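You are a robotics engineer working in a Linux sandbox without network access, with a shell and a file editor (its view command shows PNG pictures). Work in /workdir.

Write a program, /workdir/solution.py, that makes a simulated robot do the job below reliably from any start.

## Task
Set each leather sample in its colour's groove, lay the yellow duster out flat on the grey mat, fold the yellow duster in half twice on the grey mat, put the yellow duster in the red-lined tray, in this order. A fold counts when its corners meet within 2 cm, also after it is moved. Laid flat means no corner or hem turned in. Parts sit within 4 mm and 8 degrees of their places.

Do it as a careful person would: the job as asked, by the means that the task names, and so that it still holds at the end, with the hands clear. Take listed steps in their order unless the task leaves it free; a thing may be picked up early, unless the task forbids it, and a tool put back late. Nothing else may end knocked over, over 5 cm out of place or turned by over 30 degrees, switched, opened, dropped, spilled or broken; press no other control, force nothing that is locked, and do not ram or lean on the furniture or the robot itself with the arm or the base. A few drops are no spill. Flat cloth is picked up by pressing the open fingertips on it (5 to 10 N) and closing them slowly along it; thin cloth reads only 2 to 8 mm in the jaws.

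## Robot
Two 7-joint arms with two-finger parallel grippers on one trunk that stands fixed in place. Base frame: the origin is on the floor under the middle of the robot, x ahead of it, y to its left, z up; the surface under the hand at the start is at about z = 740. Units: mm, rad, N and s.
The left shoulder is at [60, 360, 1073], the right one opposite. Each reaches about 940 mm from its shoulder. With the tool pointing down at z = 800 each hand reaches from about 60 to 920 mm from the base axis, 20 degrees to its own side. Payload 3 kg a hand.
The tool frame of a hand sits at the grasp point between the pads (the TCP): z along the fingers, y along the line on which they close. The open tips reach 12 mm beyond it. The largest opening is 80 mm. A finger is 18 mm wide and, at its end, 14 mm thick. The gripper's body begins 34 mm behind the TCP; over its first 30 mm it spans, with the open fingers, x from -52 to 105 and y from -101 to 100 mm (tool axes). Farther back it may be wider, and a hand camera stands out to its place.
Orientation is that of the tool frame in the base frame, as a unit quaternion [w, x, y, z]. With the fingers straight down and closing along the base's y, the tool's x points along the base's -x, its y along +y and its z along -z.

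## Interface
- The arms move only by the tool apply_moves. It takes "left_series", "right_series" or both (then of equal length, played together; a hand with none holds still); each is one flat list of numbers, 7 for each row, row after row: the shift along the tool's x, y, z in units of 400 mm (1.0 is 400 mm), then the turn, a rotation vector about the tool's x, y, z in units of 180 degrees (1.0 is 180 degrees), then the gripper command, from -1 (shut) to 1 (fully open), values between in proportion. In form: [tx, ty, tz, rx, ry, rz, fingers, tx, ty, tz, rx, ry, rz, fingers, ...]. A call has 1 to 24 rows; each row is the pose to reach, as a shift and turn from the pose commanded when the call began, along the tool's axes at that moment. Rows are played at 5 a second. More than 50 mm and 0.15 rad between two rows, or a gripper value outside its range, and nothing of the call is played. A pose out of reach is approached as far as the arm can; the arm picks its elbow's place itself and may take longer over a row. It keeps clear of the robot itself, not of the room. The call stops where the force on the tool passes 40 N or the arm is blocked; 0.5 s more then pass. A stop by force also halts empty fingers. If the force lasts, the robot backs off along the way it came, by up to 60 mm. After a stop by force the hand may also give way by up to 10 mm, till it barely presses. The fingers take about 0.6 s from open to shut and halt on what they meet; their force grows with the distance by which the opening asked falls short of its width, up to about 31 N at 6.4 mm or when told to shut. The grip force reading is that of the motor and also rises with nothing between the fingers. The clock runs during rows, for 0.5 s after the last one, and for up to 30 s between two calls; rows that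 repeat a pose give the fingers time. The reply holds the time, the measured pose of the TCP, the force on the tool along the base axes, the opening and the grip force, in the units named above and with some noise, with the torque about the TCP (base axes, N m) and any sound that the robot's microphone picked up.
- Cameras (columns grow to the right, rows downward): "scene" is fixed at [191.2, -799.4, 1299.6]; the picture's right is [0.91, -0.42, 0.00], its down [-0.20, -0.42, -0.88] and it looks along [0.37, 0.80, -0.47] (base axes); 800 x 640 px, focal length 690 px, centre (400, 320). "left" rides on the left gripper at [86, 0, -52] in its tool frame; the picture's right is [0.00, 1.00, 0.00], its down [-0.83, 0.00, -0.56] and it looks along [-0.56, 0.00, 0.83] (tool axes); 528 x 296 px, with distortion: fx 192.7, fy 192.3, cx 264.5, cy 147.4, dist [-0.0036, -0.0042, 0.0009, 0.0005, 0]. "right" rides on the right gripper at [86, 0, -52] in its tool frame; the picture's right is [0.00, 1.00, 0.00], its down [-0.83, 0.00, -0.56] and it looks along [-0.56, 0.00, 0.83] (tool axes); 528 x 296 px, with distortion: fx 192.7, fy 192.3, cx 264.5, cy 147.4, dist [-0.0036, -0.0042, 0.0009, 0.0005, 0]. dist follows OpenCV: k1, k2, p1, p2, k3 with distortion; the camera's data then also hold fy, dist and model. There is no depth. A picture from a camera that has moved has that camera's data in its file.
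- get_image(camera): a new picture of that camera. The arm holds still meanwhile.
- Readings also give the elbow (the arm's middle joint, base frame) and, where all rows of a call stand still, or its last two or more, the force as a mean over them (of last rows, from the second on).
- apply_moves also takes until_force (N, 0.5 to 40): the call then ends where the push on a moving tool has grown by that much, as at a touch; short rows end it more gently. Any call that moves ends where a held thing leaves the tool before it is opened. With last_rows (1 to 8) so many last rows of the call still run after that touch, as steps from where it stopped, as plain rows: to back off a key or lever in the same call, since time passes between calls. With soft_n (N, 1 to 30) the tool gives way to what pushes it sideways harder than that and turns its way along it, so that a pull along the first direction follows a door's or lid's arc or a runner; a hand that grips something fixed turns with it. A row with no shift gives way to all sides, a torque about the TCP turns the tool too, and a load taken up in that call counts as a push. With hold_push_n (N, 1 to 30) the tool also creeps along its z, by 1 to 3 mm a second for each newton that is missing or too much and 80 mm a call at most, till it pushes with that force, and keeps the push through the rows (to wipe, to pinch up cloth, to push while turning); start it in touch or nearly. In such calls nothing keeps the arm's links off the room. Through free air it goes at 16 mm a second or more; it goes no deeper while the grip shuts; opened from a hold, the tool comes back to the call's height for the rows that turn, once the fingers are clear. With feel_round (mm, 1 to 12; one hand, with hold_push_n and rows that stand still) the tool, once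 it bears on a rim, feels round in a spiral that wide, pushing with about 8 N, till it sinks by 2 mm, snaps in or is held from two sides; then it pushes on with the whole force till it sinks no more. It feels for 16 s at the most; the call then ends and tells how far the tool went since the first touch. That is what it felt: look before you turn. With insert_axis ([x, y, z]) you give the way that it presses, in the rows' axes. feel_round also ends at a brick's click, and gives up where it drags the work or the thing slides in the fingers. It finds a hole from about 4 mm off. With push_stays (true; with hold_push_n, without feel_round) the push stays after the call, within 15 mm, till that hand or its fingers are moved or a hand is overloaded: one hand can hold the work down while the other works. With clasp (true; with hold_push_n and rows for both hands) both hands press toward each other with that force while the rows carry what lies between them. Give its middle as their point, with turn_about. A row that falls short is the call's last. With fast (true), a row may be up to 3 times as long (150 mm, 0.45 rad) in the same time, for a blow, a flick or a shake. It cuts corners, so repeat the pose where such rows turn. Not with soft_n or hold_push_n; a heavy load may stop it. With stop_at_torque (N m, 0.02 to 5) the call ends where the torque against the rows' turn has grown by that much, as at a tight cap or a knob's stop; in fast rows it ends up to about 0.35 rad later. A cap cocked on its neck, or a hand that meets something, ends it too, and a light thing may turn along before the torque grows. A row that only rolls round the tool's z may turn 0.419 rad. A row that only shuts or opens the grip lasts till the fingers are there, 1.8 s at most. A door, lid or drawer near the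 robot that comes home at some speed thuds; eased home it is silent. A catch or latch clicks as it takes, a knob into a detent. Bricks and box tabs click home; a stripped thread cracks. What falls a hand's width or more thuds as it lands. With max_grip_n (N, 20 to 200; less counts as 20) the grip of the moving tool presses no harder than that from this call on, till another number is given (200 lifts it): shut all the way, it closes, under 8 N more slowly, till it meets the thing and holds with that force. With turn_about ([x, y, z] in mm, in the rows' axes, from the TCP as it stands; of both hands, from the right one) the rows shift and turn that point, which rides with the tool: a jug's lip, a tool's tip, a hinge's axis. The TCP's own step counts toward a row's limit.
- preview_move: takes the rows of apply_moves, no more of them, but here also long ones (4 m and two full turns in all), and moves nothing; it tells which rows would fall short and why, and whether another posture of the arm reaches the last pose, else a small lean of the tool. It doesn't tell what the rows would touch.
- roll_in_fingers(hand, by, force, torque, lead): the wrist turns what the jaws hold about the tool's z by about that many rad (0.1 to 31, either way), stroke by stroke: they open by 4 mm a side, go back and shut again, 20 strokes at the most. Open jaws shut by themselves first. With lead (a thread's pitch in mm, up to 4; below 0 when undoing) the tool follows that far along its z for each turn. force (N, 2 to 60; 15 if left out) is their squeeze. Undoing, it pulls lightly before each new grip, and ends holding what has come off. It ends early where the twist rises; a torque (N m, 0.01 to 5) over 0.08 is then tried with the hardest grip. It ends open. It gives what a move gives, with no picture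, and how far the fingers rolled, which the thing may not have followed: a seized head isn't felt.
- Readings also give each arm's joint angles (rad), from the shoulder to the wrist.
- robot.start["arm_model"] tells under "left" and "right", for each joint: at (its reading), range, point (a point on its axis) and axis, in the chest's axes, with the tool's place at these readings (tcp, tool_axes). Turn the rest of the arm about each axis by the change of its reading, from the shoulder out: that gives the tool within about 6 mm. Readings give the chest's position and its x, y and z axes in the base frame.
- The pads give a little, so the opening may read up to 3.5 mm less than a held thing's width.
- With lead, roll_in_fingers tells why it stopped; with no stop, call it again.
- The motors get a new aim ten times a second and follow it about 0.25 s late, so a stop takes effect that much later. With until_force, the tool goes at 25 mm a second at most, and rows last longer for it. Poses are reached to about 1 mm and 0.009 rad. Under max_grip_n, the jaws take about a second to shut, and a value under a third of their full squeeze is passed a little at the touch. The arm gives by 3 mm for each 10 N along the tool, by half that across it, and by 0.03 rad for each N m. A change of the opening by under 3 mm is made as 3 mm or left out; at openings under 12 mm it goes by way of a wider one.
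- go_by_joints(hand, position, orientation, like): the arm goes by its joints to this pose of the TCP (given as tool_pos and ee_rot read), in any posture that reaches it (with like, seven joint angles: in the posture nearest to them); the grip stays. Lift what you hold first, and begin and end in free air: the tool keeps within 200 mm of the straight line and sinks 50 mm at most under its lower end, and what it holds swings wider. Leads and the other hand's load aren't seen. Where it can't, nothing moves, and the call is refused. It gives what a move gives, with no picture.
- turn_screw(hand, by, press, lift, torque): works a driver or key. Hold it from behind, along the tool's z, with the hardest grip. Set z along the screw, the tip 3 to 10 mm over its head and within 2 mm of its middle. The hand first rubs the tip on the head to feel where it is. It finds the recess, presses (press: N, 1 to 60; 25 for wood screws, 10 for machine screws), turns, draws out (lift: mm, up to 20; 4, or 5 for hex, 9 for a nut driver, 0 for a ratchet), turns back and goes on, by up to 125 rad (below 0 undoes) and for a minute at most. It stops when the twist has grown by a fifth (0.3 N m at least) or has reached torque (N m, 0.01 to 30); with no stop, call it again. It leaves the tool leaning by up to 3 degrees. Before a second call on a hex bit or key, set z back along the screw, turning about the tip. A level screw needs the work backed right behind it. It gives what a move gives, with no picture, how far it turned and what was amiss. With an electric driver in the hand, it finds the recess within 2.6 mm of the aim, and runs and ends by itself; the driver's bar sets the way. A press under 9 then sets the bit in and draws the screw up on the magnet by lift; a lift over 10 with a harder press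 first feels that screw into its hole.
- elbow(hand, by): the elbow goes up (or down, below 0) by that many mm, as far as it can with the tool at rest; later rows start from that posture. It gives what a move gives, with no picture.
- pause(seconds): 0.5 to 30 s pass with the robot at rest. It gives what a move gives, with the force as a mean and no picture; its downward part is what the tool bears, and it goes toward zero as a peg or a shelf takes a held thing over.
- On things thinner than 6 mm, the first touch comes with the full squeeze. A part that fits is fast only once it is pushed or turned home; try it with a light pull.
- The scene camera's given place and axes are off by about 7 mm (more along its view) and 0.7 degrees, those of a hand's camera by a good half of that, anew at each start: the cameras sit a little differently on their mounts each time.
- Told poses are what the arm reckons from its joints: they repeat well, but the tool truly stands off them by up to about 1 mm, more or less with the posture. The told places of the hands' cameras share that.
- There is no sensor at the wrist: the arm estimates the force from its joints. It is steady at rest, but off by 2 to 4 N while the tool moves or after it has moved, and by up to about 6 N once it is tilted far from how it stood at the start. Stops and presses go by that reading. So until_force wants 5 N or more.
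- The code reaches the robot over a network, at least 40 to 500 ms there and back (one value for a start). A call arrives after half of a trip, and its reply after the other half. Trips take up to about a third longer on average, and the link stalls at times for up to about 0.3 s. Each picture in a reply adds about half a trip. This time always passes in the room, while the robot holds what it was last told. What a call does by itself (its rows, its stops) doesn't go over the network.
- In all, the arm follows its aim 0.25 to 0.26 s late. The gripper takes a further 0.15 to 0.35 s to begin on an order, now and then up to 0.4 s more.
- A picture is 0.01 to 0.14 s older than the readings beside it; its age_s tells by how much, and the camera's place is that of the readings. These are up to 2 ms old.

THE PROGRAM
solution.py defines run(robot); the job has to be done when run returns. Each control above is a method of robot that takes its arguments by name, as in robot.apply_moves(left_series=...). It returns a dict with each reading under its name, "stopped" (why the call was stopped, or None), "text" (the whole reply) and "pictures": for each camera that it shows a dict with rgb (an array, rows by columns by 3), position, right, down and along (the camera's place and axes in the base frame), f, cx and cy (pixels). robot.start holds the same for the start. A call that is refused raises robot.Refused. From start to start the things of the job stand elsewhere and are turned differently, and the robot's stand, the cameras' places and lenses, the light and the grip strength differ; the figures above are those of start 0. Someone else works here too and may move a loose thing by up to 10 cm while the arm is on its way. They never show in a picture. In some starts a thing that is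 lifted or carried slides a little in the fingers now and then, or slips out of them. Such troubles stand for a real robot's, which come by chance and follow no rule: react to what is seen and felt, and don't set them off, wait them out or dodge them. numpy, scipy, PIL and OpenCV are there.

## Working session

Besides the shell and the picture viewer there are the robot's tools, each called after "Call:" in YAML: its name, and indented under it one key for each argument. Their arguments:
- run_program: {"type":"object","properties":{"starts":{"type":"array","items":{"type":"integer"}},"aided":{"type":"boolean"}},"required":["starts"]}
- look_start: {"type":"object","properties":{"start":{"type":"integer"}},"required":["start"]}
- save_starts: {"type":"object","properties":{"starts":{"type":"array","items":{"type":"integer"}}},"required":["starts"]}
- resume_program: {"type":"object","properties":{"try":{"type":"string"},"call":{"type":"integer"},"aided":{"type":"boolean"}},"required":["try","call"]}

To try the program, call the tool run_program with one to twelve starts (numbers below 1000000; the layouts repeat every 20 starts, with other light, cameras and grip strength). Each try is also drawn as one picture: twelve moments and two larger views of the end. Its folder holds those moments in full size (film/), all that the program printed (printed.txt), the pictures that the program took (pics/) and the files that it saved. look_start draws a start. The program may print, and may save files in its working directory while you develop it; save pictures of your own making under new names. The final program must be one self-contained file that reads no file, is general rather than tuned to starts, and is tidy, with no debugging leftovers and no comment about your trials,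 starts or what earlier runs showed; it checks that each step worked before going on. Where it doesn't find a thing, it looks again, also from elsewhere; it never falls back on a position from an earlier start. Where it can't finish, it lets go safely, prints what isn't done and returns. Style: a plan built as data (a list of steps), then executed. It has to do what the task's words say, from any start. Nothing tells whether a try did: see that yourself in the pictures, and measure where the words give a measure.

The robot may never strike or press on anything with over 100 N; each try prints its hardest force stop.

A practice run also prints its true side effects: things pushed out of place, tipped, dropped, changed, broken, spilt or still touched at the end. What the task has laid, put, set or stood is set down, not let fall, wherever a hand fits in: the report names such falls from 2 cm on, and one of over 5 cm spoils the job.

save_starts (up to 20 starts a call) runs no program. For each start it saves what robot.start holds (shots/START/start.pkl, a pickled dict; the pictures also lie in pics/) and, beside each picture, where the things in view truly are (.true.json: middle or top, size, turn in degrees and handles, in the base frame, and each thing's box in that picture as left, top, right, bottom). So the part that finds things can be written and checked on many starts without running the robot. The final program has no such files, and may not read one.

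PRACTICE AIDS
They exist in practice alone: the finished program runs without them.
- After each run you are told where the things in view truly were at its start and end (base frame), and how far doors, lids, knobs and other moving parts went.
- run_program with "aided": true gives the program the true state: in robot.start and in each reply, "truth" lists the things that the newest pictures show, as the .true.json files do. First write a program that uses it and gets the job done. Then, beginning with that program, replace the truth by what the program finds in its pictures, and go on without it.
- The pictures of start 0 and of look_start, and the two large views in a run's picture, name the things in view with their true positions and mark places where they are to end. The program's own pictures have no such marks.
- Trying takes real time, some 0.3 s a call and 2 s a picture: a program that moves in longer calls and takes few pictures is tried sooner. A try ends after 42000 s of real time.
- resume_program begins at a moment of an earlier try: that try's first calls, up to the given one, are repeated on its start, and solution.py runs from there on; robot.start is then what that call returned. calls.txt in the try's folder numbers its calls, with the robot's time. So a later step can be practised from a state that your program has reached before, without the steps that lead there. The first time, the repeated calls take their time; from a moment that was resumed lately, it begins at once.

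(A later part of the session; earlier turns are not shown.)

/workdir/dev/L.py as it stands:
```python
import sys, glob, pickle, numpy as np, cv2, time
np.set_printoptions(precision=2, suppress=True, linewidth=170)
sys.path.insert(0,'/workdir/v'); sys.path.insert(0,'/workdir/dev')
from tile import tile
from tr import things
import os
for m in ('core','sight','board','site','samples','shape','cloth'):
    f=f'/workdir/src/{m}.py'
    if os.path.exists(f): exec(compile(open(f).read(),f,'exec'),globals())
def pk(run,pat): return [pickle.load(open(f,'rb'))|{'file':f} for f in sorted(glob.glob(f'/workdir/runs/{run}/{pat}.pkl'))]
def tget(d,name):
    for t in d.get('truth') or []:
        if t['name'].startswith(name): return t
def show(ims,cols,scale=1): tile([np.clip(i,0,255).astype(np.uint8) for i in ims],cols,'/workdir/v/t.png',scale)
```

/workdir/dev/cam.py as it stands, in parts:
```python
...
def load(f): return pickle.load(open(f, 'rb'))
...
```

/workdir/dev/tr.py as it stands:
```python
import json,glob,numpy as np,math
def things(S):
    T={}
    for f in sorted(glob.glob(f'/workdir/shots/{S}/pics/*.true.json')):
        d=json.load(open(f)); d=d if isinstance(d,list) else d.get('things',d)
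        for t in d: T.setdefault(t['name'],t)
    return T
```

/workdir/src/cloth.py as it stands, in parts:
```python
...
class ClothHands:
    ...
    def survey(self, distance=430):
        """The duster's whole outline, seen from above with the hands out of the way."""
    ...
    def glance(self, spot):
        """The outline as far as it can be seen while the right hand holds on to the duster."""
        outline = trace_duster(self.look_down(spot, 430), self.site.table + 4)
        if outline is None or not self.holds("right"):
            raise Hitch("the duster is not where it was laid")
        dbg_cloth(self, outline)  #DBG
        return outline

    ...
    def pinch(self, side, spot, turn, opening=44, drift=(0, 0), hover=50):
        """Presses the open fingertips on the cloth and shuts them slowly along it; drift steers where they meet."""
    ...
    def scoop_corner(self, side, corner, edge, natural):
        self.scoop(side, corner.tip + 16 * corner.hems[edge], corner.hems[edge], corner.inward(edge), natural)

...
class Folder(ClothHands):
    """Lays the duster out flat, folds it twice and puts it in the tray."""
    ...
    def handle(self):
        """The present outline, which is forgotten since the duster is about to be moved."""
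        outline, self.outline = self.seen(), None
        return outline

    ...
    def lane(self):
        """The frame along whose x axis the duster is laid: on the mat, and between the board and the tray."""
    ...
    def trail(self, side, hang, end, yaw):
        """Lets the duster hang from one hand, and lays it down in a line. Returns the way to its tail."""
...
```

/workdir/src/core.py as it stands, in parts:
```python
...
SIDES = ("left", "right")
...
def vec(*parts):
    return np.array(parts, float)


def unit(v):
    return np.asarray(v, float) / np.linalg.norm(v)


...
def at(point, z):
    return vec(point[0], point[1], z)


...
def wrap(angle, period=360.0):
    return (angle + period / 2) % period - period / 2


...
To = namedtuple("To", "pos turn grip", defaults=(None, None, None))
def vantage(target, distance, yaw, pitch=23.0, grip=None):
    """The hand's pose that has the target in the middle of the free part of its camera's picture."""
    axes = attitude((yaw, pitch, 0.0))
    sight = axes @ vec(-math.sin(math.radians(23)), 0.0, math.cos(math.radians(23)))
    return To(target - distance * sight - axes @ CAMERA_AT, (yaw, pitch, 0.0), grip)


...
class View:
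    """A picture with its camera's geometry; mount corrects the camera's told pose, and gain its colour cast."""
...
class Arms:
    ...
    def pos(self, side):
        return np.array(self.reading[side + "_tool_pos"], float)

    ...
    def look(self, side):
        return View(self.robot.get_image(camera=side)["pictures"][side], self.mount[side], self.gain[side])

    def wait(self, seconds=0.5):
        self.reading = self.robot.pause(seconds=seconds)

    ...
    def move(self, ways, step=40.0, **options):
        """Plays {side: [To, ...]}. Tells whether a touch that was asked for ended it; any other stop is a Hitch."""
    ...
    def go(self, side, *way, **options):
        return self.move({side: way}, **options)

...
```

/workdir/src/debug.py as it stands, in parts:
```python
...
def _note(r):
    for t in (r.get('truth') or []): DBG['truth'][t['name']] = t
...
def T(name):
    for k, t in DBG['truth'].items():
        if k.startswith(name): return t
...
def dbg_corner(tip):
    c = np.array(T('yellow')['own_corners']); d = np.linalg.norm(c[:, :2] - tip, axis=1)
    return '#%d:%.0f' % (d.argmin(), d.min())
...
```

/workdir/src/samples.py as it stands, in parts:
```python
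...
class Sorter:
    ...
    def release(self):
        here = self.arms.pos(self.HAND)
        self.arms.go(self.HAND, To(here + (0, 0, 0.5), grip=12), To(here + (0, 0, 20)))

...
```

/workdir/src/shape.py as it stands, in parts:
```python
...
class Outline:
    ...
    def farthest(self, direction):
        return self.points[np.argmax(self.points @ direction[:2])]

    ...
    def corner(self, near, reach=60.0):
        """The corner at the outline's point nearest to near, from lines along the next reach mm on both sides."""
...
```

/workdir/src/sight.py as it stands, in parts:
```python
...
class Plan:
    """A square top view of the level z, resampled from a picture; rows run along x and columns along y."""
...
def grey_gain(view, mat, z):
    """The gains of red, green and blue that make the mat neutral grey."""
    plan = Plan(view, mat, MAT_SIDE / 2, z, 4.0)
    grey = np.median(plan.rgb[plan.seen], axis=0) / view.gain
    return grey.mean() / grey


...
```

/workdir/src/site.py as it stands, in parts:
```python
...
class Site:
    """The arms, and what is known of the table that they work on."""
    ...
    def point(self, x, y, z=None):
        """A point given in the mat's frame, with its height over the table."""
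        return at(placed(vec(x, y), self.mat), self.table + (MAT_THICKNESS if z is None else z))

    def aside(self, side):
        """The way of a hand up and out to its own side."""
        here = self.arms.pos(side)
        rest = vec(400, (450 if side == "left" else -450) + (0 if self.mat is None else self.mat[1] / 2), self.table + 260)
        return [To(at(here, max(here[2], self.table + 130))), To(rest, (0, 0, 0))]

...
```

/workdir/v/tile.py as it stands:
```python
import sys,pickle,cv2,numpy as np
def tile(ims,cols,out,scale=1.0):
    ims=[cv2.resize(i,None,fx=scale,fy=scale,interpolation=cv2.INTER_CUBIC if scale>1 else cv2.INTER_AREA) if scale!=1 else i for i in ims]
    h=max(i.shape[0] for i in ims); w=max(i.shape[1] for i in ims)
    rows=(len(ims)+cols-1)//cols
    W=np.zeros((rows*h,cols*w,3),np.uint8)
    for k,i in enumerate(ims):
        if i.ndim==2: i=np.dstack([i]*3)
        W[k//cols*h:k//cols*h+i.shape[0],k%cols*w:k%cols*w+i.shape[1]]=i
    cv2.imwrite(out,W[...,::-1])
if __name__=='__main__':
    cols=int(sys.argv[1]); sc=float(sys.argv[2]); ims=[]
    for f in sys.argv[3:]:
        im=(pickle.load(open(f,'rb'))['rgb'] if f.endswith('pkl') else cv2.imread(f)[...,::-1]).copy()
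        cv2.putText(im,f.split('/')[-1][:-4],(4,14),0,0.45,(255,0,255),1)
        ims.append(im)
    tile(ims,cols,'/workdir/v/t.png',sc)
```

```bash
cd /workdir/src; cat samples.py
```

```text
# ---------------------------------------------------------------- the samples

Hold = namedtuple("Hold", "pose drop")     # a held sample's pose in the hand's level frame; its underside below the TCP


class Sorter:
    """Sets the samples in their grooves, with the right hand."""

    HAND = "right"
    SEARCH_SPOTS = ((-70, -290), (140, -290), (130, -60), (-70, -60), (140, -480), (-70, -480), (30, 120))
    BITE = 4.0          # the fingertips' height over a held sample's underside
    CARRY = 62.0        # the TCP's height over the table while a sample is carried
    OPENING = 16.0
    USUAL_LEAN, MOST_LEAN = 12, 20

    def __init__(self, site):
        self.site, self.arms = site, site.arms
        self.board = None
        self.dots = None
        self.loose = []     # where loose samples were last seen
        self.vain = []      # where a close look has shown no sample
        self.stray = None   # the pose of a sample that lies on top of the board
        self.filled = set()
        self.pressed = set()    # the filled grooves whose samples have been felt to lie deep enough
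        self.sure = False   # whether the board has been checked since a sample was last handled

    @property
    def empty(self):
        return [number for number in range(len(GROOVE_APEXES)) if number not in self.filled]

    def look_from(self, pose):
        self.site.travel(self.HAND, pose, self.CARRY)
        return self.arms.look(self.HAND)

    def hand_yaw(self, sample_yaw):
        """The hand's yaw for taking a sample, such that the wrist is at ease when it is over the grooves."""
        at_board = 30 + wrap(self.board.pose[2] + 60, 180)
        return yaw_facing(self.HAND, heading(at_board + sample_yaw - self.board.pose[2]))

    # ---- the board

    def view_board(self, board):
        """Looks down on the board at its supposed pose. Returns the view, or None if the board isn't there."""
        view = self.look_from(vantage(at(board.pose, board.top), 210, 30 + wrap(board.pose[2] + 60, 180)))
        rough = spot_board(view, self.site.table, board.pose)
        if rough is None or length((rough.pose - board.pose)[:2]) > 30:
            return None
        board = board._replace(pose=rough.pose)
        if self.empty:
            board = fit_board(view, board, self.empty, 1.5 * len(self.empty))
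        if board is None:
            return None
        self.board, self.site.board = board, board.pose
        return view

    def find_board(self):
        """Finds the board, where it was last seen or by looking round, and returns a view of it from above."""
        view = self.board and self.view_board(self.board)
        for spot in self.SEARCH_SPOTS:
            if view is None:
                rough = spot_board(self.look_from(vantage(self.site.point(*spot), 340, 0)), self.site.table)
                view = rough and self.view_board(rough)
        if view is None:
            raise Hitch("the grooved board is not found")
        return view

    def check_board(self):
        """Reads the dots' colours, and sees which grooves hold their samples and whether one lies on the wood."""
        view = self.find_board()
        if self.dots is None:
            self.dots = self.board.dot_tones(view)
        for number, (dot, contents) in enumerate(zip(self.dots, self.board.groove_tones(view))):
            if tone_gap(dot, GROOVE_TONE) > 0.3:
                there = np.all(tone_gap(contents, dot) < tone_gap(contents, GROOVE_TONE))
                self.filled = self.filled | {number} if there else self.filled - {number}
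        self.stray = spot_stray(view, self.board)
        if self.stray is not None:
            self.filled -= {number for number in self.filled
                            if length((self.board.groove(number)[0] - self.stray)[:2]) < 12}
        self.pressed &= self.filled
        self.sure = True
        print('check', sorted(self.filled), 'stray %.2f' % spot_stray.info)  #DBG

    def seated(self, count):
        return self.sure and self.stray is None and len(self.pressed) >= count

    # ---- finding a sample

    def is_loose(self, sample):
        off_board = square_distance(local(sample.pose, self.board.pose), BOARD_HALF_SIZE) > 3
        least = 0.6 if on_mat(sample.pose, self.site.mat) < 0 else 0.75
        return off_board and sample.quality > least and min(faded_gap(sample.tone, dot) for dot in self.dots) < 0.25

    def find_samples(self):
        """Looks round till as many loose samples are seen as there are empty grooves."""
        site, seen = self.site, []
        for count, spot in enumerate(self.SEARCH_SPOTS, 1):
            view = self.look_from(vantage(site.point(*spot), 340, 0))
            if site.leaflet is None:
                site.leaflet = spot_leaflet(view, site.mat, site.table)
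            seen += [sample for sample in spot_samples(view, site.mat, site.table, view.eye, 640)
                     if self.is_loose(sample) and all(length((sample.pose - pose)[:2]) > 25 for pose in self.vain)]
            seen.sort(key=lambda sample: -sample.quality)
            seen = [one for i, one in enumerate(seen)
                    if all(length((one.pose - other.pose)[:2]) > 15 for other in seen[:i])]
            if len(seen) >= len(self.empty) and count > 1:
                break
        self.loose = [sample.pose for sample in seen[:len(self.empty)]]
        print('seen', len(seen), count, site.leaflet)  #DBG
        if not self.loose:
            self.vain = []
            raise Hitch("no loose sample is found")

    def room(self, grasp):
        """How far the hand would stay from the leaflet at this grasp; none if the wrist can't turn that far."""
        return self.site.clearance(grasp.pos, grasp.turn) if -100 < grasp.turn[0] < 195 else -math.inf

    def close_look(self, pose):
        """Measures the sample last seen at the pose, from straight over it. Returns it and its groove's number."""
        site = self.site
        for _ in range(3):
            yaw = 45 + wrap(pose[2] + 45, 180)
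            if -100 < self.hand_yaw(pose[2]) < 195:
                yaw = self.hand_yaw(pose[2])
            over = site.clear_of_leaflet(at(pose[:2] + 12 * heading(yaw), site.table + 85))
            view = self.look_from(To(over, (yaw, 0, 0), self.OPENING))
            sample = fit_sample(view, pose, site.mat, site.table)
            if not (sample and self.is_loose(sample)):
                near = filter(self.is_loose, spot_samples(view, site.mat, site.table, pose, 360))
                sample = min(near, key=lambda sample: length((sample.pose - pose)[:2]), default=None)
            if sample is None:
                break
            pose, change = sample.pose, sample.pose - pose
            if length(change[:2]) < 12 and abs(wrap(change[2])) < 12:
                self.loose = [other for other in self.loose if length((other - pose)[:2]) > 15]
                return pose, int(np.argmin(tone_gap(sample.tone, self.dots)))
        self.vain.append(pose)
        raise Hitch("a sample is not where it was seen")

    def rake(self, pose):
        """Draws a sample a little away from the leaflet with the shut fingertips, but never against the mat's edge."""
        site, arms, hand = self.site, self.arms, self.HAND
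        spine = placed(arc_points(np.linspace(-1, 1, 44) * SAMPLE_HALF_LENGTH), pose)
        back = -heading(site.leaflet[2])
        pull = min(12 - self.room(self.roomiest_grasp(pose, self.USUAL_LEAN)), 28)
        while pull > 4 and on_mat(spine + pull * back, site.mat).min() < 12:
            pull -= 2
        if pull <= 4:
            return False
        spine = local(spine, site.leaflet)
        hooks = [vec(spine[np.abs(spine[:, 1] - y) < 17, 0].max() + 14, y) for y in spine[:, 1]]
        hook = min(hooks, key=lambda hook: 10 * max(hook[0] + 7, 0) + abs(hook[1] - spine[:, 1].mean()))
        hook[0] = min(hook[0], -9)
        turn = (site.leaflet[2], -11, 0)
        start = at(placed(hook, site.leaflet), site.table + 4) - TIP * attitude(turn)[:, 2]
        site.travel(hand, To(start + (0, 0, 16), turn, 0), self.CARRY)
        arms.go(hand, To(start), step=3, until_force=6)
        arms.go(hand, To(arms.pos(hand) + at((pull + 2) * back, 0)), step=4, until_force=12)
        print('rake', hook, pull, arms.pos(hand) - start)  #DBG
        arms.go(hand, To(arms.pos(hand) - at(2 * back, -20)))
        return True

    def fetch(self, pose):
        """Moves a sample that can't be taken as its groove needs it to the mat. Returns where to look for it."""
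        if self.room(self.roomiest_grasp(pose, self.USUAL_LEAN)) < 2 and self.rake(pose):
            return pose
        grasps = [self.roomiest_grasp(pose, lean) for lean in range(self.MOST_LEAN + 1)]
        grasp = next((grasp for grasp in grasps if self.room(grasp) > 2), grasps[-1])
        if self.room(grasp) < -5:
            raise Hitch("a sample lies too close to the leaflet")
        print('fetch', grasp.turn, self.room(grasp), end=' ')  #DBG
        self.take(grasp)
        yaw = 30 if abs(wrap(grasp.turn[0] - self.hand_yaw(pose[2]))) < 90 else -60
        return np.r_[self.set_on_mat((yaw, grasp.turn[1], 0)), pose[2] + yaw - grasp.turn[0]]

    def next_sample(self):
        """The pose of a loose sample that the upright hand can take, and its groove's number."""
        if not self.loose:
            self.find_samples()
        self.loose.sort(key=lambda pose: (min(self.room(self.grasp(pose)), 15), -length((pose - self.board.pose)[:2])))
        pose = self.loose.pop()
        for _ in range(6):
            pose, number = self.close_look(pose)
            if self.room(self.grasp(pose)) > 6:
                return pose, number
            pose = self.fetch(pose)
        raise Hitch("a sample can't be brought into the open")

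    # ---- picking up

    def grasp(self, pose):
        site = self.site
        height = ground_under(pose, site.mat, site.table) + self.BITE + TIP
        return To(at(pose, height), (self.hand_yaw(pose[2]), 0, 0), self.OPENING)

    def roomiest_grasp(self, pose, lean):
        """The better of the two grasps of a sample with the hand leaning away from the leaflet."""
        site, grasps = self.site, []
        away = vec(-1, 0) if site.leaflet is None else -heading(site.leaflet[2])
        shoulder = at(pose, ground_under(pose, site.mat, site.table) + 0.75 * SAMPLE_HEIGHT)
        for offset in (90, -90):
            turn = leaning((yaw_facing(self.HAND, heading(pose[2] + offset)), 0, 0), away, lean)
            axes = attitude(turn)
            tips = shoulder + np.array([(x, y, 0) for x in (-9, 9) for y in (-18, 18)]) @ axes.T
            ground = site.table + MAT_THICKNESS * (on_mat(tips, site.mat) < 2)
            depth = min(np.min(tips[:, 2] - ground) - 0.4, 0.75 * SAMPLE_HEIGHT - self.BITE)
            grasps.append(To(shoulder + (depth - TIP) * axes[:, 2], turn, 13))
        return max(grasps, key=lambda grasp: min(self.room(grasp), 20) - abs(grasp.turn[0] - 45) / 100)

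    def take(self, grasp):
        """Lowers the open fingers to the grasp, or as far as they go, shuts them and lifts what they hold."""
        site, arms, hand = self.site, self.arms, self.HAND
        above = grasp.pos - 14 * attitude(grasp.turn)[:, 2]
        site.travel(hand, grasp._replace(pos=above), self.CARRY)
        arms.go(hand, grasp, step=4, until_force=7)
        short = arms.pos(hand)[2] - grasp.pos[2]
        self.sure = False
        arms.go(hand, To(grip=4), To(grip=0))
        print('took %.1f' % short, arms.width(hand), end=' ')  #DBG
        if not 1.5 < arms.width(hand) < 12:
            raise Hitch("the fingers did not close on the sample")
        lifted = at(above, site.table + self.CARRY)
        arms.go(hand, To(above), To(lifted), To(site.clear_of_leaflet(lifted)), step=20)
        return short

    def pick(self, pose):
        """Takes a sample by its middle, and measures how it sits in the fingers."""
        site, arms, hand = self.site, self.arms, self.HAND
        grasp = self.grasp(pose)
        drop = TIP + self.BITE + self.take(grasp)
        frame = np.r_[arms.pos(hand)[:2], arms.turn(hand)[0]]

        def posed(change):
            yaw = frame[2] + wrap(pose[2] - grasp.turn[0]) + math.degrees(change[0] / ARC_RADIUS)
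            grip = frame[:2] + change[1] * leftward(heading(frame[2]))
            return np.r_[grip - placed(arc_points(change[0]), vec(0, 0, yaw)), yaw]

        seen = fit_outline(arms.look(hand), site.mat, site.table, arms.pos(hand)[2] - drop, posed, 2)
        held = seen.pose if seen and seen.quality > 0.6 else posed(np.zeros(2))
        # A shift of a millimetre or two may as well be the picture's error; a larger one is a slip.
        held -= (held - posed(np.zeros(2))) * np.clip((4 - length((held - frame)[:2])) / 4, 0, 0.45)
        hold = Hold(np.r_[local(held, frame), held[2] - frame[2]], drop)
        print('hold', hold.pose.round(1), '%.1f' % drop, seen and round(seen.quality, 2), end=' ')  #DBG
        return hold

    def take_off_board(self, pose):
        """Moves a sample that lies badly on the board to the mat, where it can be taken properly."""
        turn = (45 + wrap(pose[2] + 45, 180), 0, 0)
        self.take(To(at(pose, self.board.top + TIP + 1.5), turn, 14))
        self.loose.append(np.r_[self.set_on_mat(turn), pose[2]])

    # ---- setting down

    def over_groove(self, number, hold, height, aside=0.0):
        """The hand's pose that has the held sample's underside at that height over the top of its groove."""
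        groove, top = self.board.groove(number)
        yaw = yaw_facing(self.HAND, heading(groove[2] - hold.pose[2]))
        spot = placed(vec(aside, 0), groove) - placed(hold.pose[:2], vec(0, 0, yaw))
        return To(at(spot, top + height + hold.drop), (yaw, 0, 0))

    def aim(self, number, hold):
        """Holds the sample beside its groove and measures the board from there; False if the board has moved."""
        view = self.look_from(self.over_groove(number, hold, 14, aside=11))
        rough = spot_board(view, self.site.table, self.board.pose)
        board = rough and np.array_equal(rough.pose, self.board.pose) and fit_board(view, self.board, self.empty, 1.0)
        print('aim %.2f' % spot_board.info, board and (board.pose - self.board.pose).round(1), *fit_board.info, end=' ')  #DBG
        self.board = board or self.board
        return bool(board)

    def insert(self, number, hold):
        arms, hand = self.arms, self.HAND
        if not self.aim(number, hold):
            self.find_board()
            self.aim(number, hold)
        home = self.over_groove(number, hold, TIP + 1.2 - hold.drop)
        arms.go(hand, self.over_groove(number, hold, 8), self.over_groove(number, hold, 3))
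        arms.go(hand, home, step=2, until_force=5)
        print('short %.1f' % (arms.pos(hand)[2] - home.pos[2]), 'w', arms.width(hand), end=' ')  #DBG
        if arms.pos(hand)[2] > home.pos[2] + 2.2 or arms.width(hand) < 1.5:
            raise Hitch("the sample did not go into its groove")
        self.release()
        self.filled.add(number)

    def release(self):
        here = self.arms.pos(self.HAND)
        self.arms.go(self.HAND, To(here + (0, 0, 0.5), grip=12), To(here + (0, 0, 20)))

    def set_on_mat(self, turn):
        """Sets the held sample on a free spot of the mat, and returns that spot."""
        site, arms, hand = self.site, self.arms, self.HAND
        spots = [site.point(x, y) for x in (60, 0, 120) for y in (-60, 0, 60)]
        others = self.loose + [self.board.pose]
        spot = max(spots, key=lambda spot: min(min(length(spot[:2] - other[:2]) for other in others), 170))
        site.travel(hand, To(spot + (0, 0, TIP + 16), turn), self.CARRY)
        arms.go(hand, To(spot + (0, 0, TIP + 2)), step=2, until_force=5)
        self.release()
        return spot[:2]

    def let_go(self):
        """Sets down on the mat whatever the hand holds, and leaves the hand open in free air."""
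        site, arms, hand = self.site, self.arms, self.HAND
        if arms.grip[hand] < 8 and 1.5 < arms.width(hand) < 14:
            self.set_on_mat((arms.turn(hand)[0], 0, 0))
            self.loose = []
        here = arms.pos(hand)
        arms.go(hand, To(at(here, max(here[2], site.table + self.CARRY)), grip=self.OPENING))

    def press_home(self, number):
        """Presses on both ends of a sample in its groove. Tells whether it then lies at its proper depth."""
        site, arms, hand = self.site, self.arms, self.HAND
        groove, top = self.board.groove(number)
        spot, turn = placed(vec(4.5, 0), groove), (45 + wrap(groove[2] - 45, 180), 0, 0)
        level = top + SAMPLE_HEIGHT - GROOVE_DEPTH + TIP
        site.travel(hand, To(at(spot, level + 10), turn, 50), BOARD_HEIGHT + 28)
        for _ in range(2):
            felt = arms.touch(hand, spot, turn, level - 2.5, level + 8)
            print('%.1f' % (felt[2] - level), end=' ')  #DBG
            if felt[2] < level + 2.8:
                break
            shifts = [placed(vec(x, y), vec(0, 0, groove[2])) for x, y in ((0, 2), (0, -2), (1.5, 0), (-1.5, 0), (0, 0))]
            arms.go(hand, *(To(felt + at(shift, -1)) for shift in shifts), To(at(spot, level + 10)), step=2)
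            self.sure = False
        arms.go(hand, To(at(spot, level + 12)))
        return felt[2] < level + 2.8

    def set_next(self):
        """Sets one more sample in its groove, and checks it by touch and by sight."""
        if not self.sure:
            self.check_board()
        if self.stray is not None:
            self.take_off_board(self.stray)
        elif self.empty and self.filled == self.pressed:
            pose, number = self.next_sample()
            print(NAMES[number][:3], 't %.0f' % self.arms.reading['time_s'], end=' ')  #DBG
            self.filled.discard(number)
            self.pressed.discard(number)
            self.insert(number, self.pick(pose))
        for number in self.filled - self.pressed:
            if self.press_home(number):
                self.pressed.add(number)
            else:
                self.take_off_board(self.board.groove(number)[0])
        self.check_board()
```

```bash
cd /workdir; python3 - <<'E'
import json,glob
f=sorted(glob.glob('shots/0/*true.json')+glob.glob('shots/0/pics/*true.json'))
print(f)
t=json.load(open(f[0]))
for x in (t if isinstance(t,list) else t.get('things',t)):
    if 'yellow' in x['name']: print(json.dumps(x)[:1500])
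E
cat dev/lib0.py | sed -n '1,400p' | grep -n "def " ; ls runs | tail -30; cat runs/040_start0/printed.txt
```

```text
['shots/0/pics/000_left.true.json', 'shots/0/pics/000_right.true.json', 'shots/0/pics/000_scene.true.json']
{"name": "yellow duster", "centre": [708.0, 388.0, 757.0], "corners": [[576.0, 340.0, 755.0], [794.0, 338.0, 748.0], [816.0, 420.0, 741.0], [640.0, 451.0, 753.0]], "top_z": 804.0, "own_corners": [[816.0, 420.0, 741.0], [794.0, 338.0, 748.0], [585.0, 387.0, 741.0], [716.0, 471.0, 742.0]], "lies_open": 0.27, "box": [319, 120, 388, 213]}
7:def rz(a): return Rot.from_rotvec([0, 0, math.radians(a)]).as_matrix()
8:def ry(a): return Rot.from_rotvec([0, math.radians(a), 0]).as_matrix()
9:def rx(a): return Rot.from_rotvec([math.radians(a), 0, 0]).as_matrix()
10:def down(yaw=0.0, pitch=0.0, roll=0.0):
12:def V(*a): return np.array(a, float)
15:    def __init__(self, robot):
21:    def pos(self, s): return np.array(self.last[s + '_tool_pos'], float)
22:    def rot(self, s):
25:    def width(self, s): return self.last[s + '_gripper_width']
26:    def force(self, s): return np.array(self.last[s + '_ft_force'])
27:    def show(self, tag=''):
30:    def dense(self, paths, step, turn):
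49:    def rows(self, s, poses):
55:    def play(self, paths, step=40.0, turn=0.13, **kw):
67:    def go(self, s, *way, **kw): return self.play({s: list(way)}, **kw)
68:    def look(self, cam, tag=None):
75:    def truth(self, name, r=None):
79:def aim(zdir, xdir):
83:def dus(b, tag=''):
88:def view(target, dist, yaw, pitch=22.0):
92:def sync(b):
95:def corners(b, tag=''):
97:def shut(b, sides, n=8, push=7, to=0):
103:def pinch(b, targets, opening=40, z=MAT):
108:def shut(b, sides, n=2, push=7, to=0):
114:def unit(v): v=np.array(v,float); return v/np.linalg.norm(v)
115:def flat(v): return V(v[0],v[1],0)
116:def show2(b, tag=''):
118:def pinch(b, targets, opening=40, z=MAT):
121:def edge_pinch(b, Pr, Pl, inner, a=20, d=20, opening=30):
126:def pair(x, y, z, D, g=None, pitch=0):
128:def both(b, *ws, **kw): return b.play({s: [w[s] for w in ws] for s in ('left','right')}, **kw)
129:def overview(b, tag):
132:def pinch(b, targets, opening=40, z=MAT, n=3):
139:def yaw_for(s, out):
143:def scoop(b, jobs, tag=None, gap=12, press=1.2, z=MAT):
159:def leaned(n, deg):
162:def scoop(b, jobs, tag=None, gap=10, press=1.5, z=MAT, lean=2.5, rise_at=12):
176:def nip(b, jobs, tag=None, press=1.5, z=MAT, rise_at=15, lean=0.0, follow=0.0):
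190:def oview(b, tag):
193:def nip1(b, s, P, out, o=44, press=1.5, z=MAT, rise_at=15, tag=None, drift=None, rise=7):
204:def tr(b, tag=''):
206:def nip1(b, s, P, out, o=44, press=1.0, z=MAT, rise_at=20, tag=None, drift=None, rise=8, tilt=0, dw=4.0):
217:def sides(c): return np.round([np.linalg.norm((c[i]-c[i-1])[:2]) for i in range(4)])
218:def spread(b, s, to, z=MAT, press=1.0, drift=None, first=12):
226:def tc(b): 
228:def nip1(b, s, P, out, o=44, press=1.0, z=MAT, rise_at=20, tag=None, drift=None, rise=8, tilt=0, dw=4.0, hover=45):
238:def touch(b, s, p, R, z):
243:def nip1(b, s, P, out, o=44, press=1.0, z=MAT, rise_at=20, tag=None, drift=None, rise=8, tilt=0, dw=4.0, hover=45):
253:def lay_round(b, c, i, j, tag, C=V(517,60,0), inset=36, extra=20):
259:    def pr(x,z,g=None,D=D): return pair(C[0]+u*x,C[1],z,D,g)
270:def touch(b, s, p, R, z):
275:def slide(b, c, i, j, dist, tag, z=MAT, apart=6):
282:def lay_round(b, c, i, j, tag, C=V(517,60,0), over=30):
287:    def pr(x,z,g=None,D=D): return pair(C[0]+u*x,C[1],z,D,g)
294:def gaps(c): 
296:def rep(b,tag):
298:def fold1(b,c,C=V(517,60,0),u=1,o=46):
304:    def pr(x,z,g=None,D=D): return pair(C[0]+u*x,C[1],z,D,g)
310:def tilted(s,out,tilt=-12): return rz(yaw_for(s,out))@ry(tilt)@DOWN
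311:def fold2(b,c,hem='left',C=V(517,60,0),u=1,o=48,back=14,tag='c',W=149):
324:    def pr(y,z,g=None): return {hem:(V(C[0]-D/2,C[1]+u*y,z),tilted(hem,V(-1,0,0)),g),other:(V(C[0]+D/2,C[1]+u*y,z),tilted(other,V(1,0,0)),g)}
332:def transfer(b,P,n,T=V(435,366,744),tag='d'):
336:    def at(y,z,g=None): return (V(T[0],T[1]+y,z),R,g)
341:def transfer(b,P,n,T=V(435,366,744),tag='d'):
344:    def at(x,z,g=None): return (V(T[0]+x,T[1],z),R,g)
349:def scoop2(b, s, P, n, out, span=42, gap=12, lean=2.3, press=1.5, z=MAT, tag=None, rise_at=24, rise=9):
359:def transfer(b,P,n,T=V(435,366,744),tag='d'):
362:    def at(x,z,g=None): return (V(T[0]+x,T[1],z),R,g)
367:def tp(c,D,g=None,yaw=0,tilt=-13):
370:def fold2(b,c,C=V(517,60,0),o=48,back=14,tag='c',W=149,taut=2):
384:    def pr(x,z,g=None): return tp((C[0]+x,C[1],z),D,g)
392:def regrasp(b,c,D,span=24,gap=14,lean=2.0,tag='d'):
030_start0
031_start0
031_start13
031_start17
031_start6
032_start1
032_start13
032_start17
032_start6
033_start11
033_start17
033_start19
033_start6
034_start17
034_start4
034_start6
034_start8
035_start17
036_start6
037_start2
037_start23
038_start11
038_start17
038_start19
038_start6
039_start19
040_start0
040_start13
040_start4
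040_start8
left [-0.6 -0.5 -0.6 -0.2  0.1  0.2] 754.1 right [ 1.4 -0.9 -6.2 -0.   0.1  0. ] 754.0 [11 t59 open 0.27 cov 0.25]
tray [-0.7  1.8  1. ] [  0.01 -12.18   0.  ]
flaws {1: 123, -1: 130} z0.9 STOP 73.3 ['go:261', 'pinch:1331', 'open_up:1456', 'spread:1556'] stopped in row 13 (left hand): the held thing left the tool; the commanded pose is now the measured one
HITCH stopped in row 13 (left hand): the held thing left the tool; the commanded pose is now the measured one
[14 t79 open 0.28 cov 0.25]
flaws {1: 124, -1: 113} z1.1 w3.0 [16 t111 open 0.28 cov 0.26]
A 53 [22. 87.] 17 #1:14 z0.0 w2.2 [17 t140 open 0.41 cov 0.37]
C 88 [52. 65.] 5 323 #3:5 HITCH the duster does not hang from a corner
[18 t149 open 0.42 cov 0.40]
flaws {1: 47, -1: 38} z2.7 w2.6 [20 t178 open 0.25 cov 0.22]
A 69 [23. 70.] 9 #3:7 z6.5 w35.0 HITCH the duster is not where it was laid
[23 t222 open 0.25 cov 0.22]
flaws {1: 111, -1: 104} z3.2 w4.8 [25 t251 open 0.21 cov 0.19]
A 108 [29. 77.] 1 #3:6 STOP 262.3 ['go:261', 'touch:266', 'press:1322', 'pinch:1326'] a move was refused: row 1 steps farther than a row can; nothing moved
HITCH a move was refused: row 1 steps farther than a row can; nothing moved
[26 t274 open 0.21 cov 0.19]
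flaws {1: 115, -1: 97} z1.4 w5.3 [28 t310 open 0.18 cov 0.16]
A 119 [22. 64.] 1 #3:14 STOP 320.1 ['go:261', 'touch:266', 'press:1322', 'pinch:1326'] a move was refused: row 1 steps farther than a row can; nothing moved
HITCH a move was refused: row 1 steps farther than a row can; nothing moved
[29 t331 open 0.18 cov 0.16]
flaws {1: 168, -1: 114} z0.7 w5.8 [31 t362 open 0.15 cov 0.13]
A 130 [17. 38.] 1 #0:34 STOP 372.0 ['go:261', 'touch:266', 'press:1322', 'pinch:1326'] a move was refused: row 1 steps farther than a row can; nothing moved
HITCH a move was refused: row 1 steps farther than a row can; nothing moved
374.2 714
```

View /workdir/v/t.png

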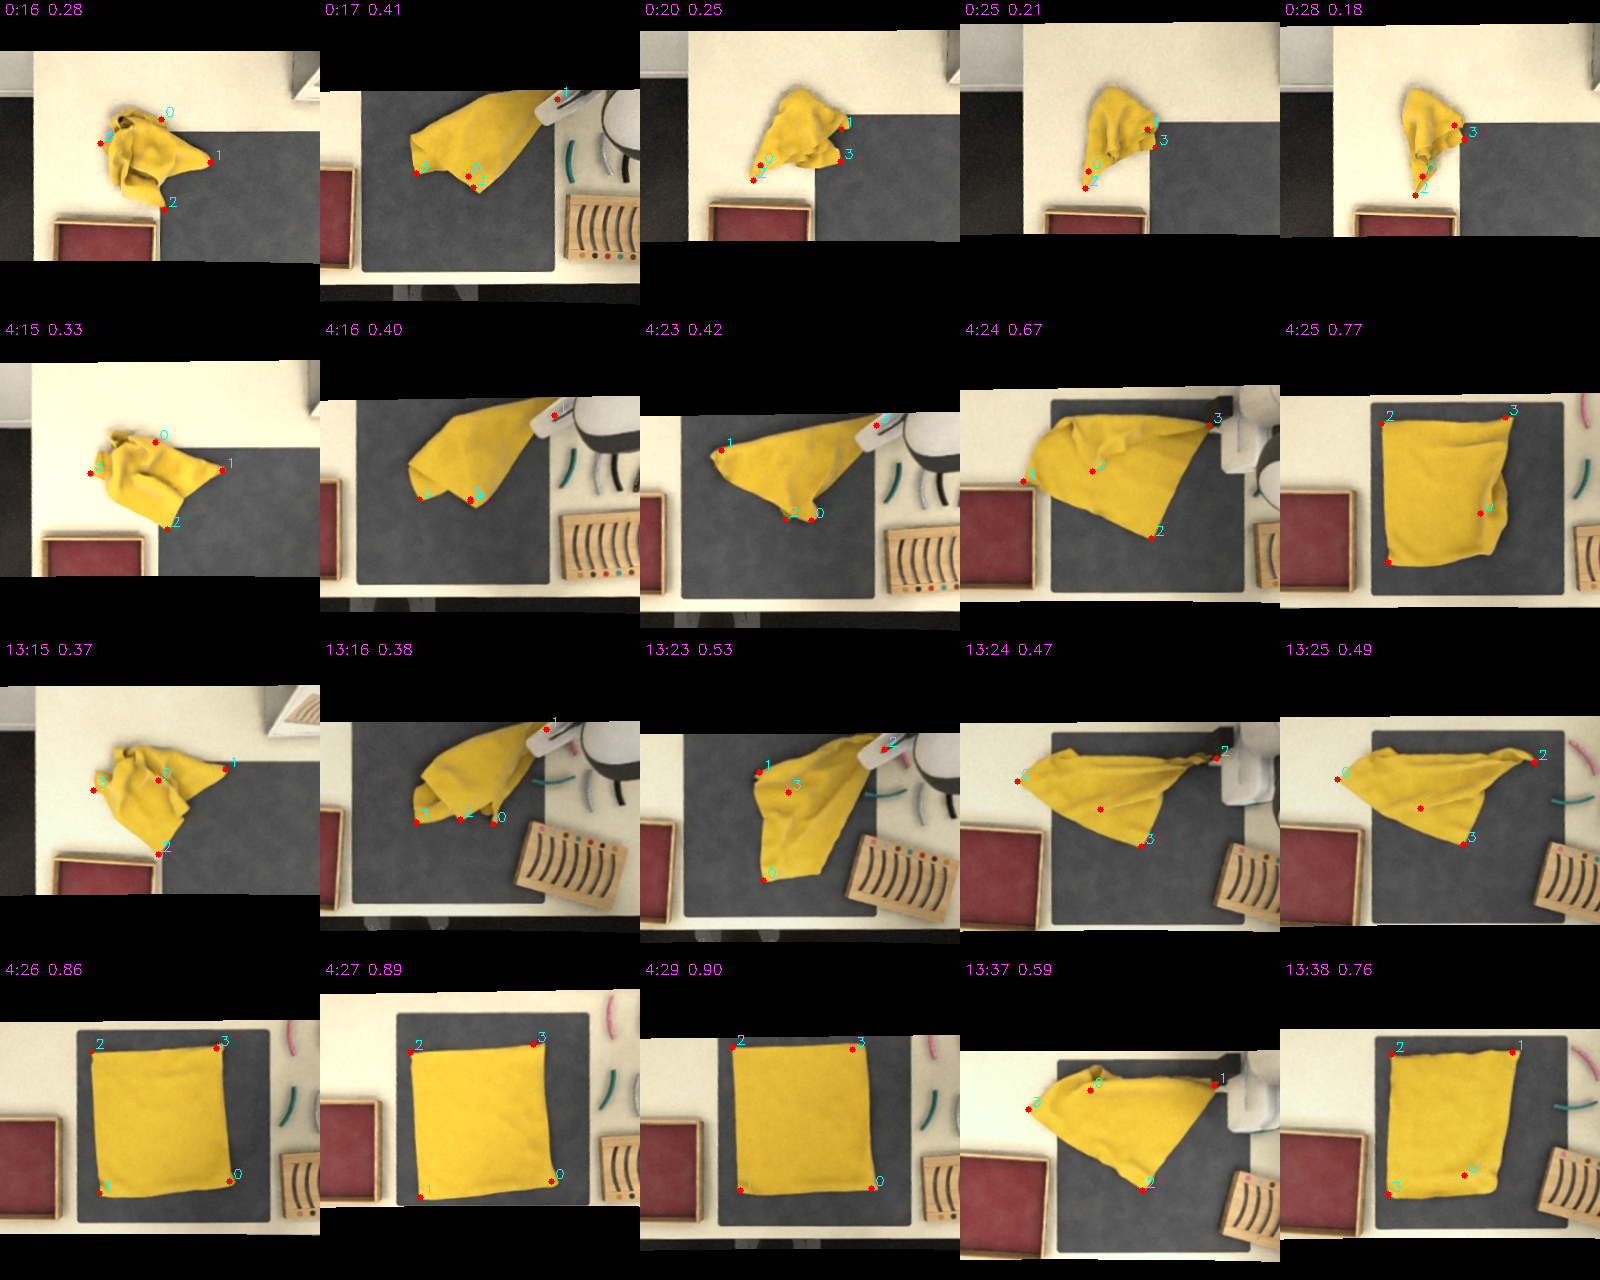

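```bash
cd /workdir/dev; ls ../shots | tr '\n' ' '; cat > t32.py <<'E'
from L import *
import json
ims=[]
for s in range(20):
    st=pickle.load(open(f'/workdir/shots/{s}/start.pkl','rb'))
    best=None
    for cam in ('left','scene'):
        tj=json.load(open(f'/workdir/shots/{s}/pics/000_{cam}.true.json'))
        tj=tj if isinstance(tj,list) else tj['things']
        t=[x for x in tj if 'yellow' in x['name']]
        if t: best=(cam,t[0]); break
    cam,t=best
    v=View(st['pictures'][cam],np.zeros(6),np.ones(3)); c=np.array(t['own_corners'])
    px=300; size=380
    pl=Plan(v,np.array(t['centre'][:2]),size,748,size/px); im=np.clip(pl.rgb,0,255).astype(np.uint8)[::-1,::-1].copy()
    P=lambda p:(int(px-1-(p[1]-pl.origin[1])/pl.scale),int(px-1-(p[0]-pl.origin[0])/pl.scale))
    for i,q in enumerate(c): cv2.circle(im,P(q),3,(255,0,0),-1); cv2.putText(im,'%d:%d'%(i,q[2]-740),(P(q)[0]+4,P(q)[1]-3),0,0.45,(0,90,255),1)
    cv2.putText(im,'%d %s %.2f h%d'%(s,cam,t['lies_open'],t['top_z']-740),(4,14),0,0.5,(255,60,255),1)
    ims.append(im)
show(ims,5)
E
python3 t32.py
```

```text
0 1 10 11 12 13 14 15 16 17 18 19 2 3 4 5 6 7 8 9 
```

View /workdir/v/t.png

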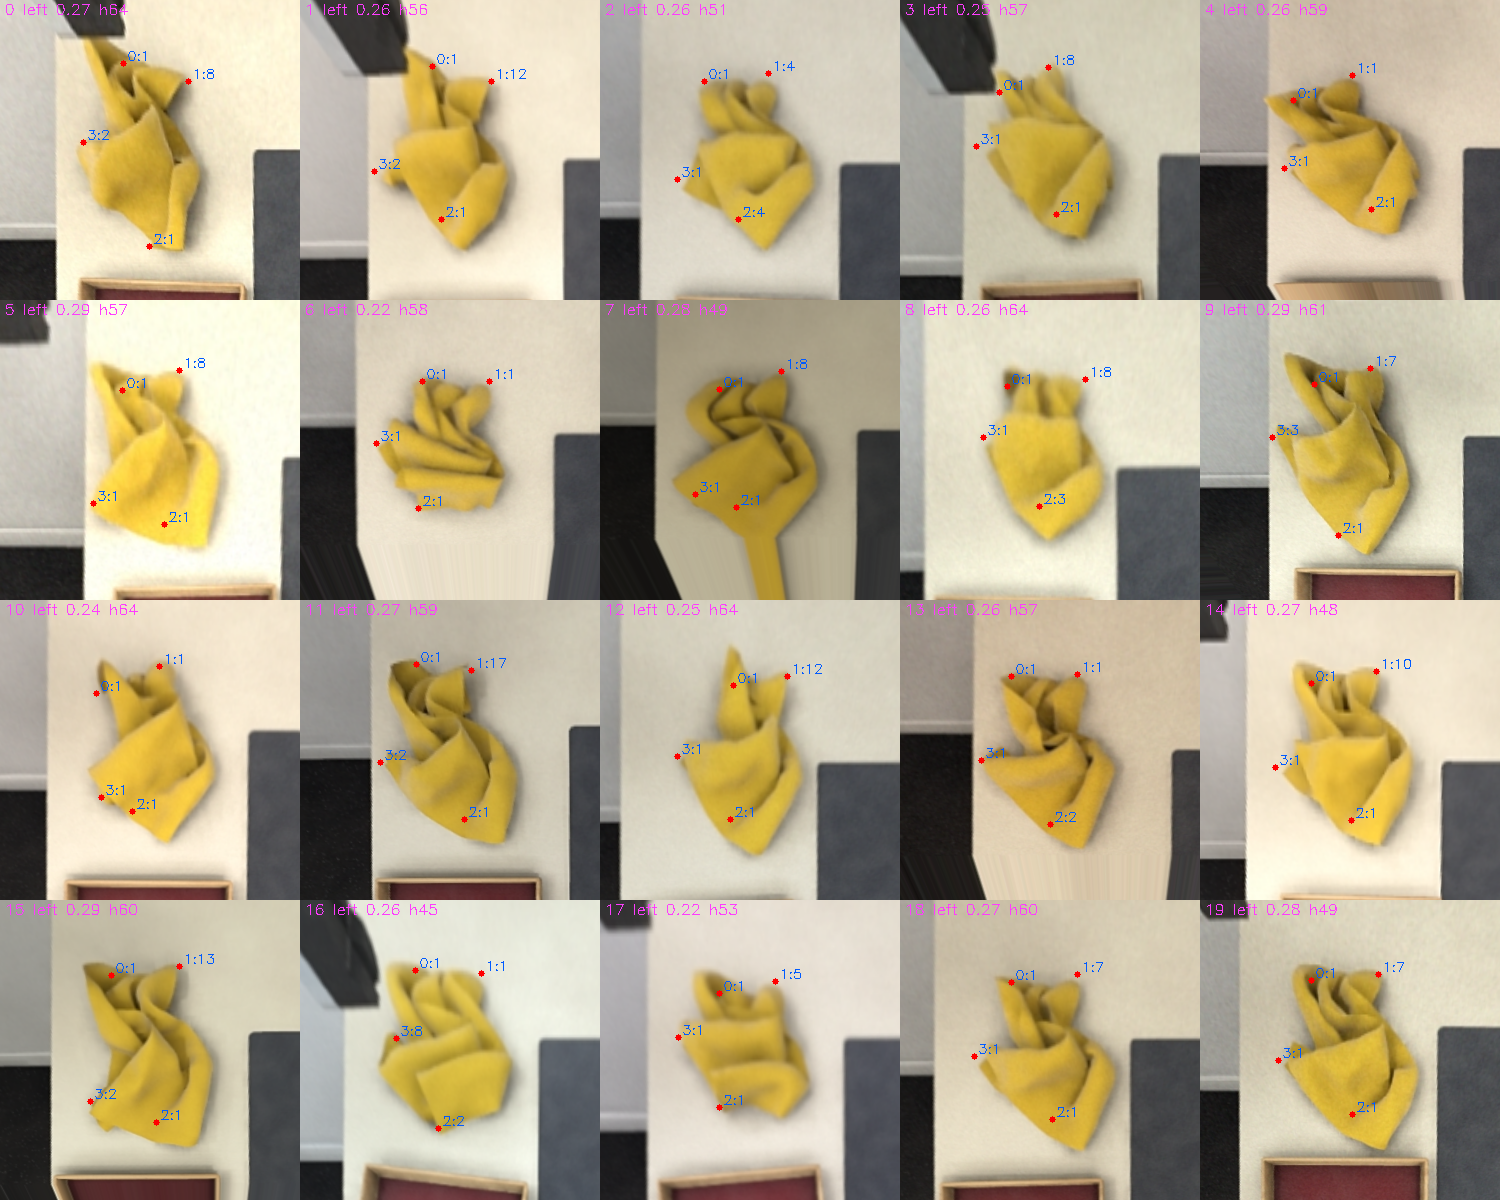

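```bash
cd /workdir/src; cat >> debug.py <<'E'
def quick(robot):
    _note(robot.start)
    site = Site(robot); fo = Folder(site)
    site.arms.move({s: site.aside(s) for s in SIDES}); site.arms.go('left', vantage(vec(540, 100, 740), 470, 0, grip=44)); v = site.arms.look('left')
    m = T('grey mat'); site.mat = vec(*m['centre'][:2], wrap(m['yaw'], 90)); site.contact = {'left': 754.1, 'right': 754.1}
    site.arms.gain['left'] = grey_gain(v, site.mat, 742)
    B = T('grooved'); site.board = vec(*B['centre'][:2], B['yaw']); t = T('red-lined'); site.tray = vec(*t['centre'][:2], wrap(t['yaw'], 90))
    return site, fo
def scene(a, tag):
    r = a.robot.get_image(camera='scene'); _note(r); cv2.imwrite('sc_%s.png' % tag, np.asarray(r['pictures']['scene']['rgb'])[..., ::-1])
    c = np.array(T('yellow')['own_corners']); s = [x for x in SIDES if a.grip[x] < 8]
    if s: print(tag, 'drop', (a.pos(s[0])[2] - c[:, 2]).round(), 'dist', np.linalg.norm(c - a.pos(s[0]), axis=1).round())
E
cat > x6.py <<'E'
def shake(a, side, d, n=3):
    p = a.pos(side)
    way = []
    for i in range(n): way += [To(p + d), To(p + d + 0.01), To(p - d), To(p - d + 0.01)]
    a.go(side, *way, To(p), To(p + 0.01), step=149, fast=True); a.wait(1.5)
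def run(robot):
    site, fo = quick(robot); a = site.arms
    heap = fo.handle(); lane = fo.lane()
    try:
        fo.pinch("left", heap.middle, (site.mat[2], 0, 0), 60, hover=90)
        here = a.pos('left'); hang = site.point(-75, -55, 420)
        a.go('left', To(at(here + 0.2 * (hang - here), site.table + 200)), To(at(here + 0.5 * (hang - here), hang[2])), To(hang), step=30); a.wait(1)
        scene(a, 'h1'); shake(a, 'left', vec(0, 70, 0)); scene(a, 'h1y'); shake(a, 'left', vec(70, 0, 0)); scene(a, 'h1x'); shake(a, 'left', vec(0, 0, 70)); scene(a, 'h1z')
        hang = site.point(-100, -130, 360); end = site.point(130, 160, 30)
        a.go('left', To(hang), To(hang + 1), To(end - at(40 * unit((end - hang)[:2]), -15)), To(end), step=22); fo.release('left')
        tailward = unit((hang - end)[:2]); fo.spot = site.point(50, 50)
        rope = fo.survey()
        first = rope.corner(rope.farthest(tailward), 45)
        print('A', round(first.angle), np.round(first.runs), round(first.blunt), dbg_corner(first.tip), end=' ')
        a.move({"left": site.aside("left")})
        fo.scoop_corner("right", first, int(np.argmax(first.runs)), site.mat[2] + 50)
        here = a.pos('right'); hang = site.point(-60, 40, 500)
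        a.go('right', To(at(here + 0.2 * (hang - here), site.table + 200)), To(at(here + 0.5 * (hang - here), hang[2]), (37, 0, 0)), To(hang), step=30); a.wait(1)
        scene(a, 'h2'); shake(a, 'right', vec(0, 70, 0)); scene(a, 'h2y'); shake(a, 'right', vec(70, 0, 0)); scene(a, 'h2x'); shake(a, 'right', vec(0, 0, 70)); scene(a, 'h2z')
        tailward = fo.trail("right", (-130, 165, 450), (150, -200, 28), site.mat[2] + 37)
        kite = fo.glance(site.point(-40, 110)); scene(a, 'kite')
    except Hitch as e: print('HITCH', e)
    print(a.reading['time_s'], round(_time.time() - _T0))
E
./build.sh core.py sight.py board.py site.py samples.py shape.py cloth.py debug.py x6.py; python3 - <<'E'
import json
t=json.load(open('/workdir/shots/0/pics/000_scene.true.json')); print([x['name'] for x in (t if isinstance(t,list) else t['things'])])
E
```

```text
built
['grooved sample board', 'tan leather sample', 'black leather sample', 'red leather sample', 'teal leather sample', 'brown studded leather sample', 'silver glitter leather sample', 'pink glitter leather sample', 'yellow duster', 'grey mat', 'cloth tray', 'sample leaflet', 'red-lined tray', 'blue-lined tray', 'folded teal t-shirt']
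```

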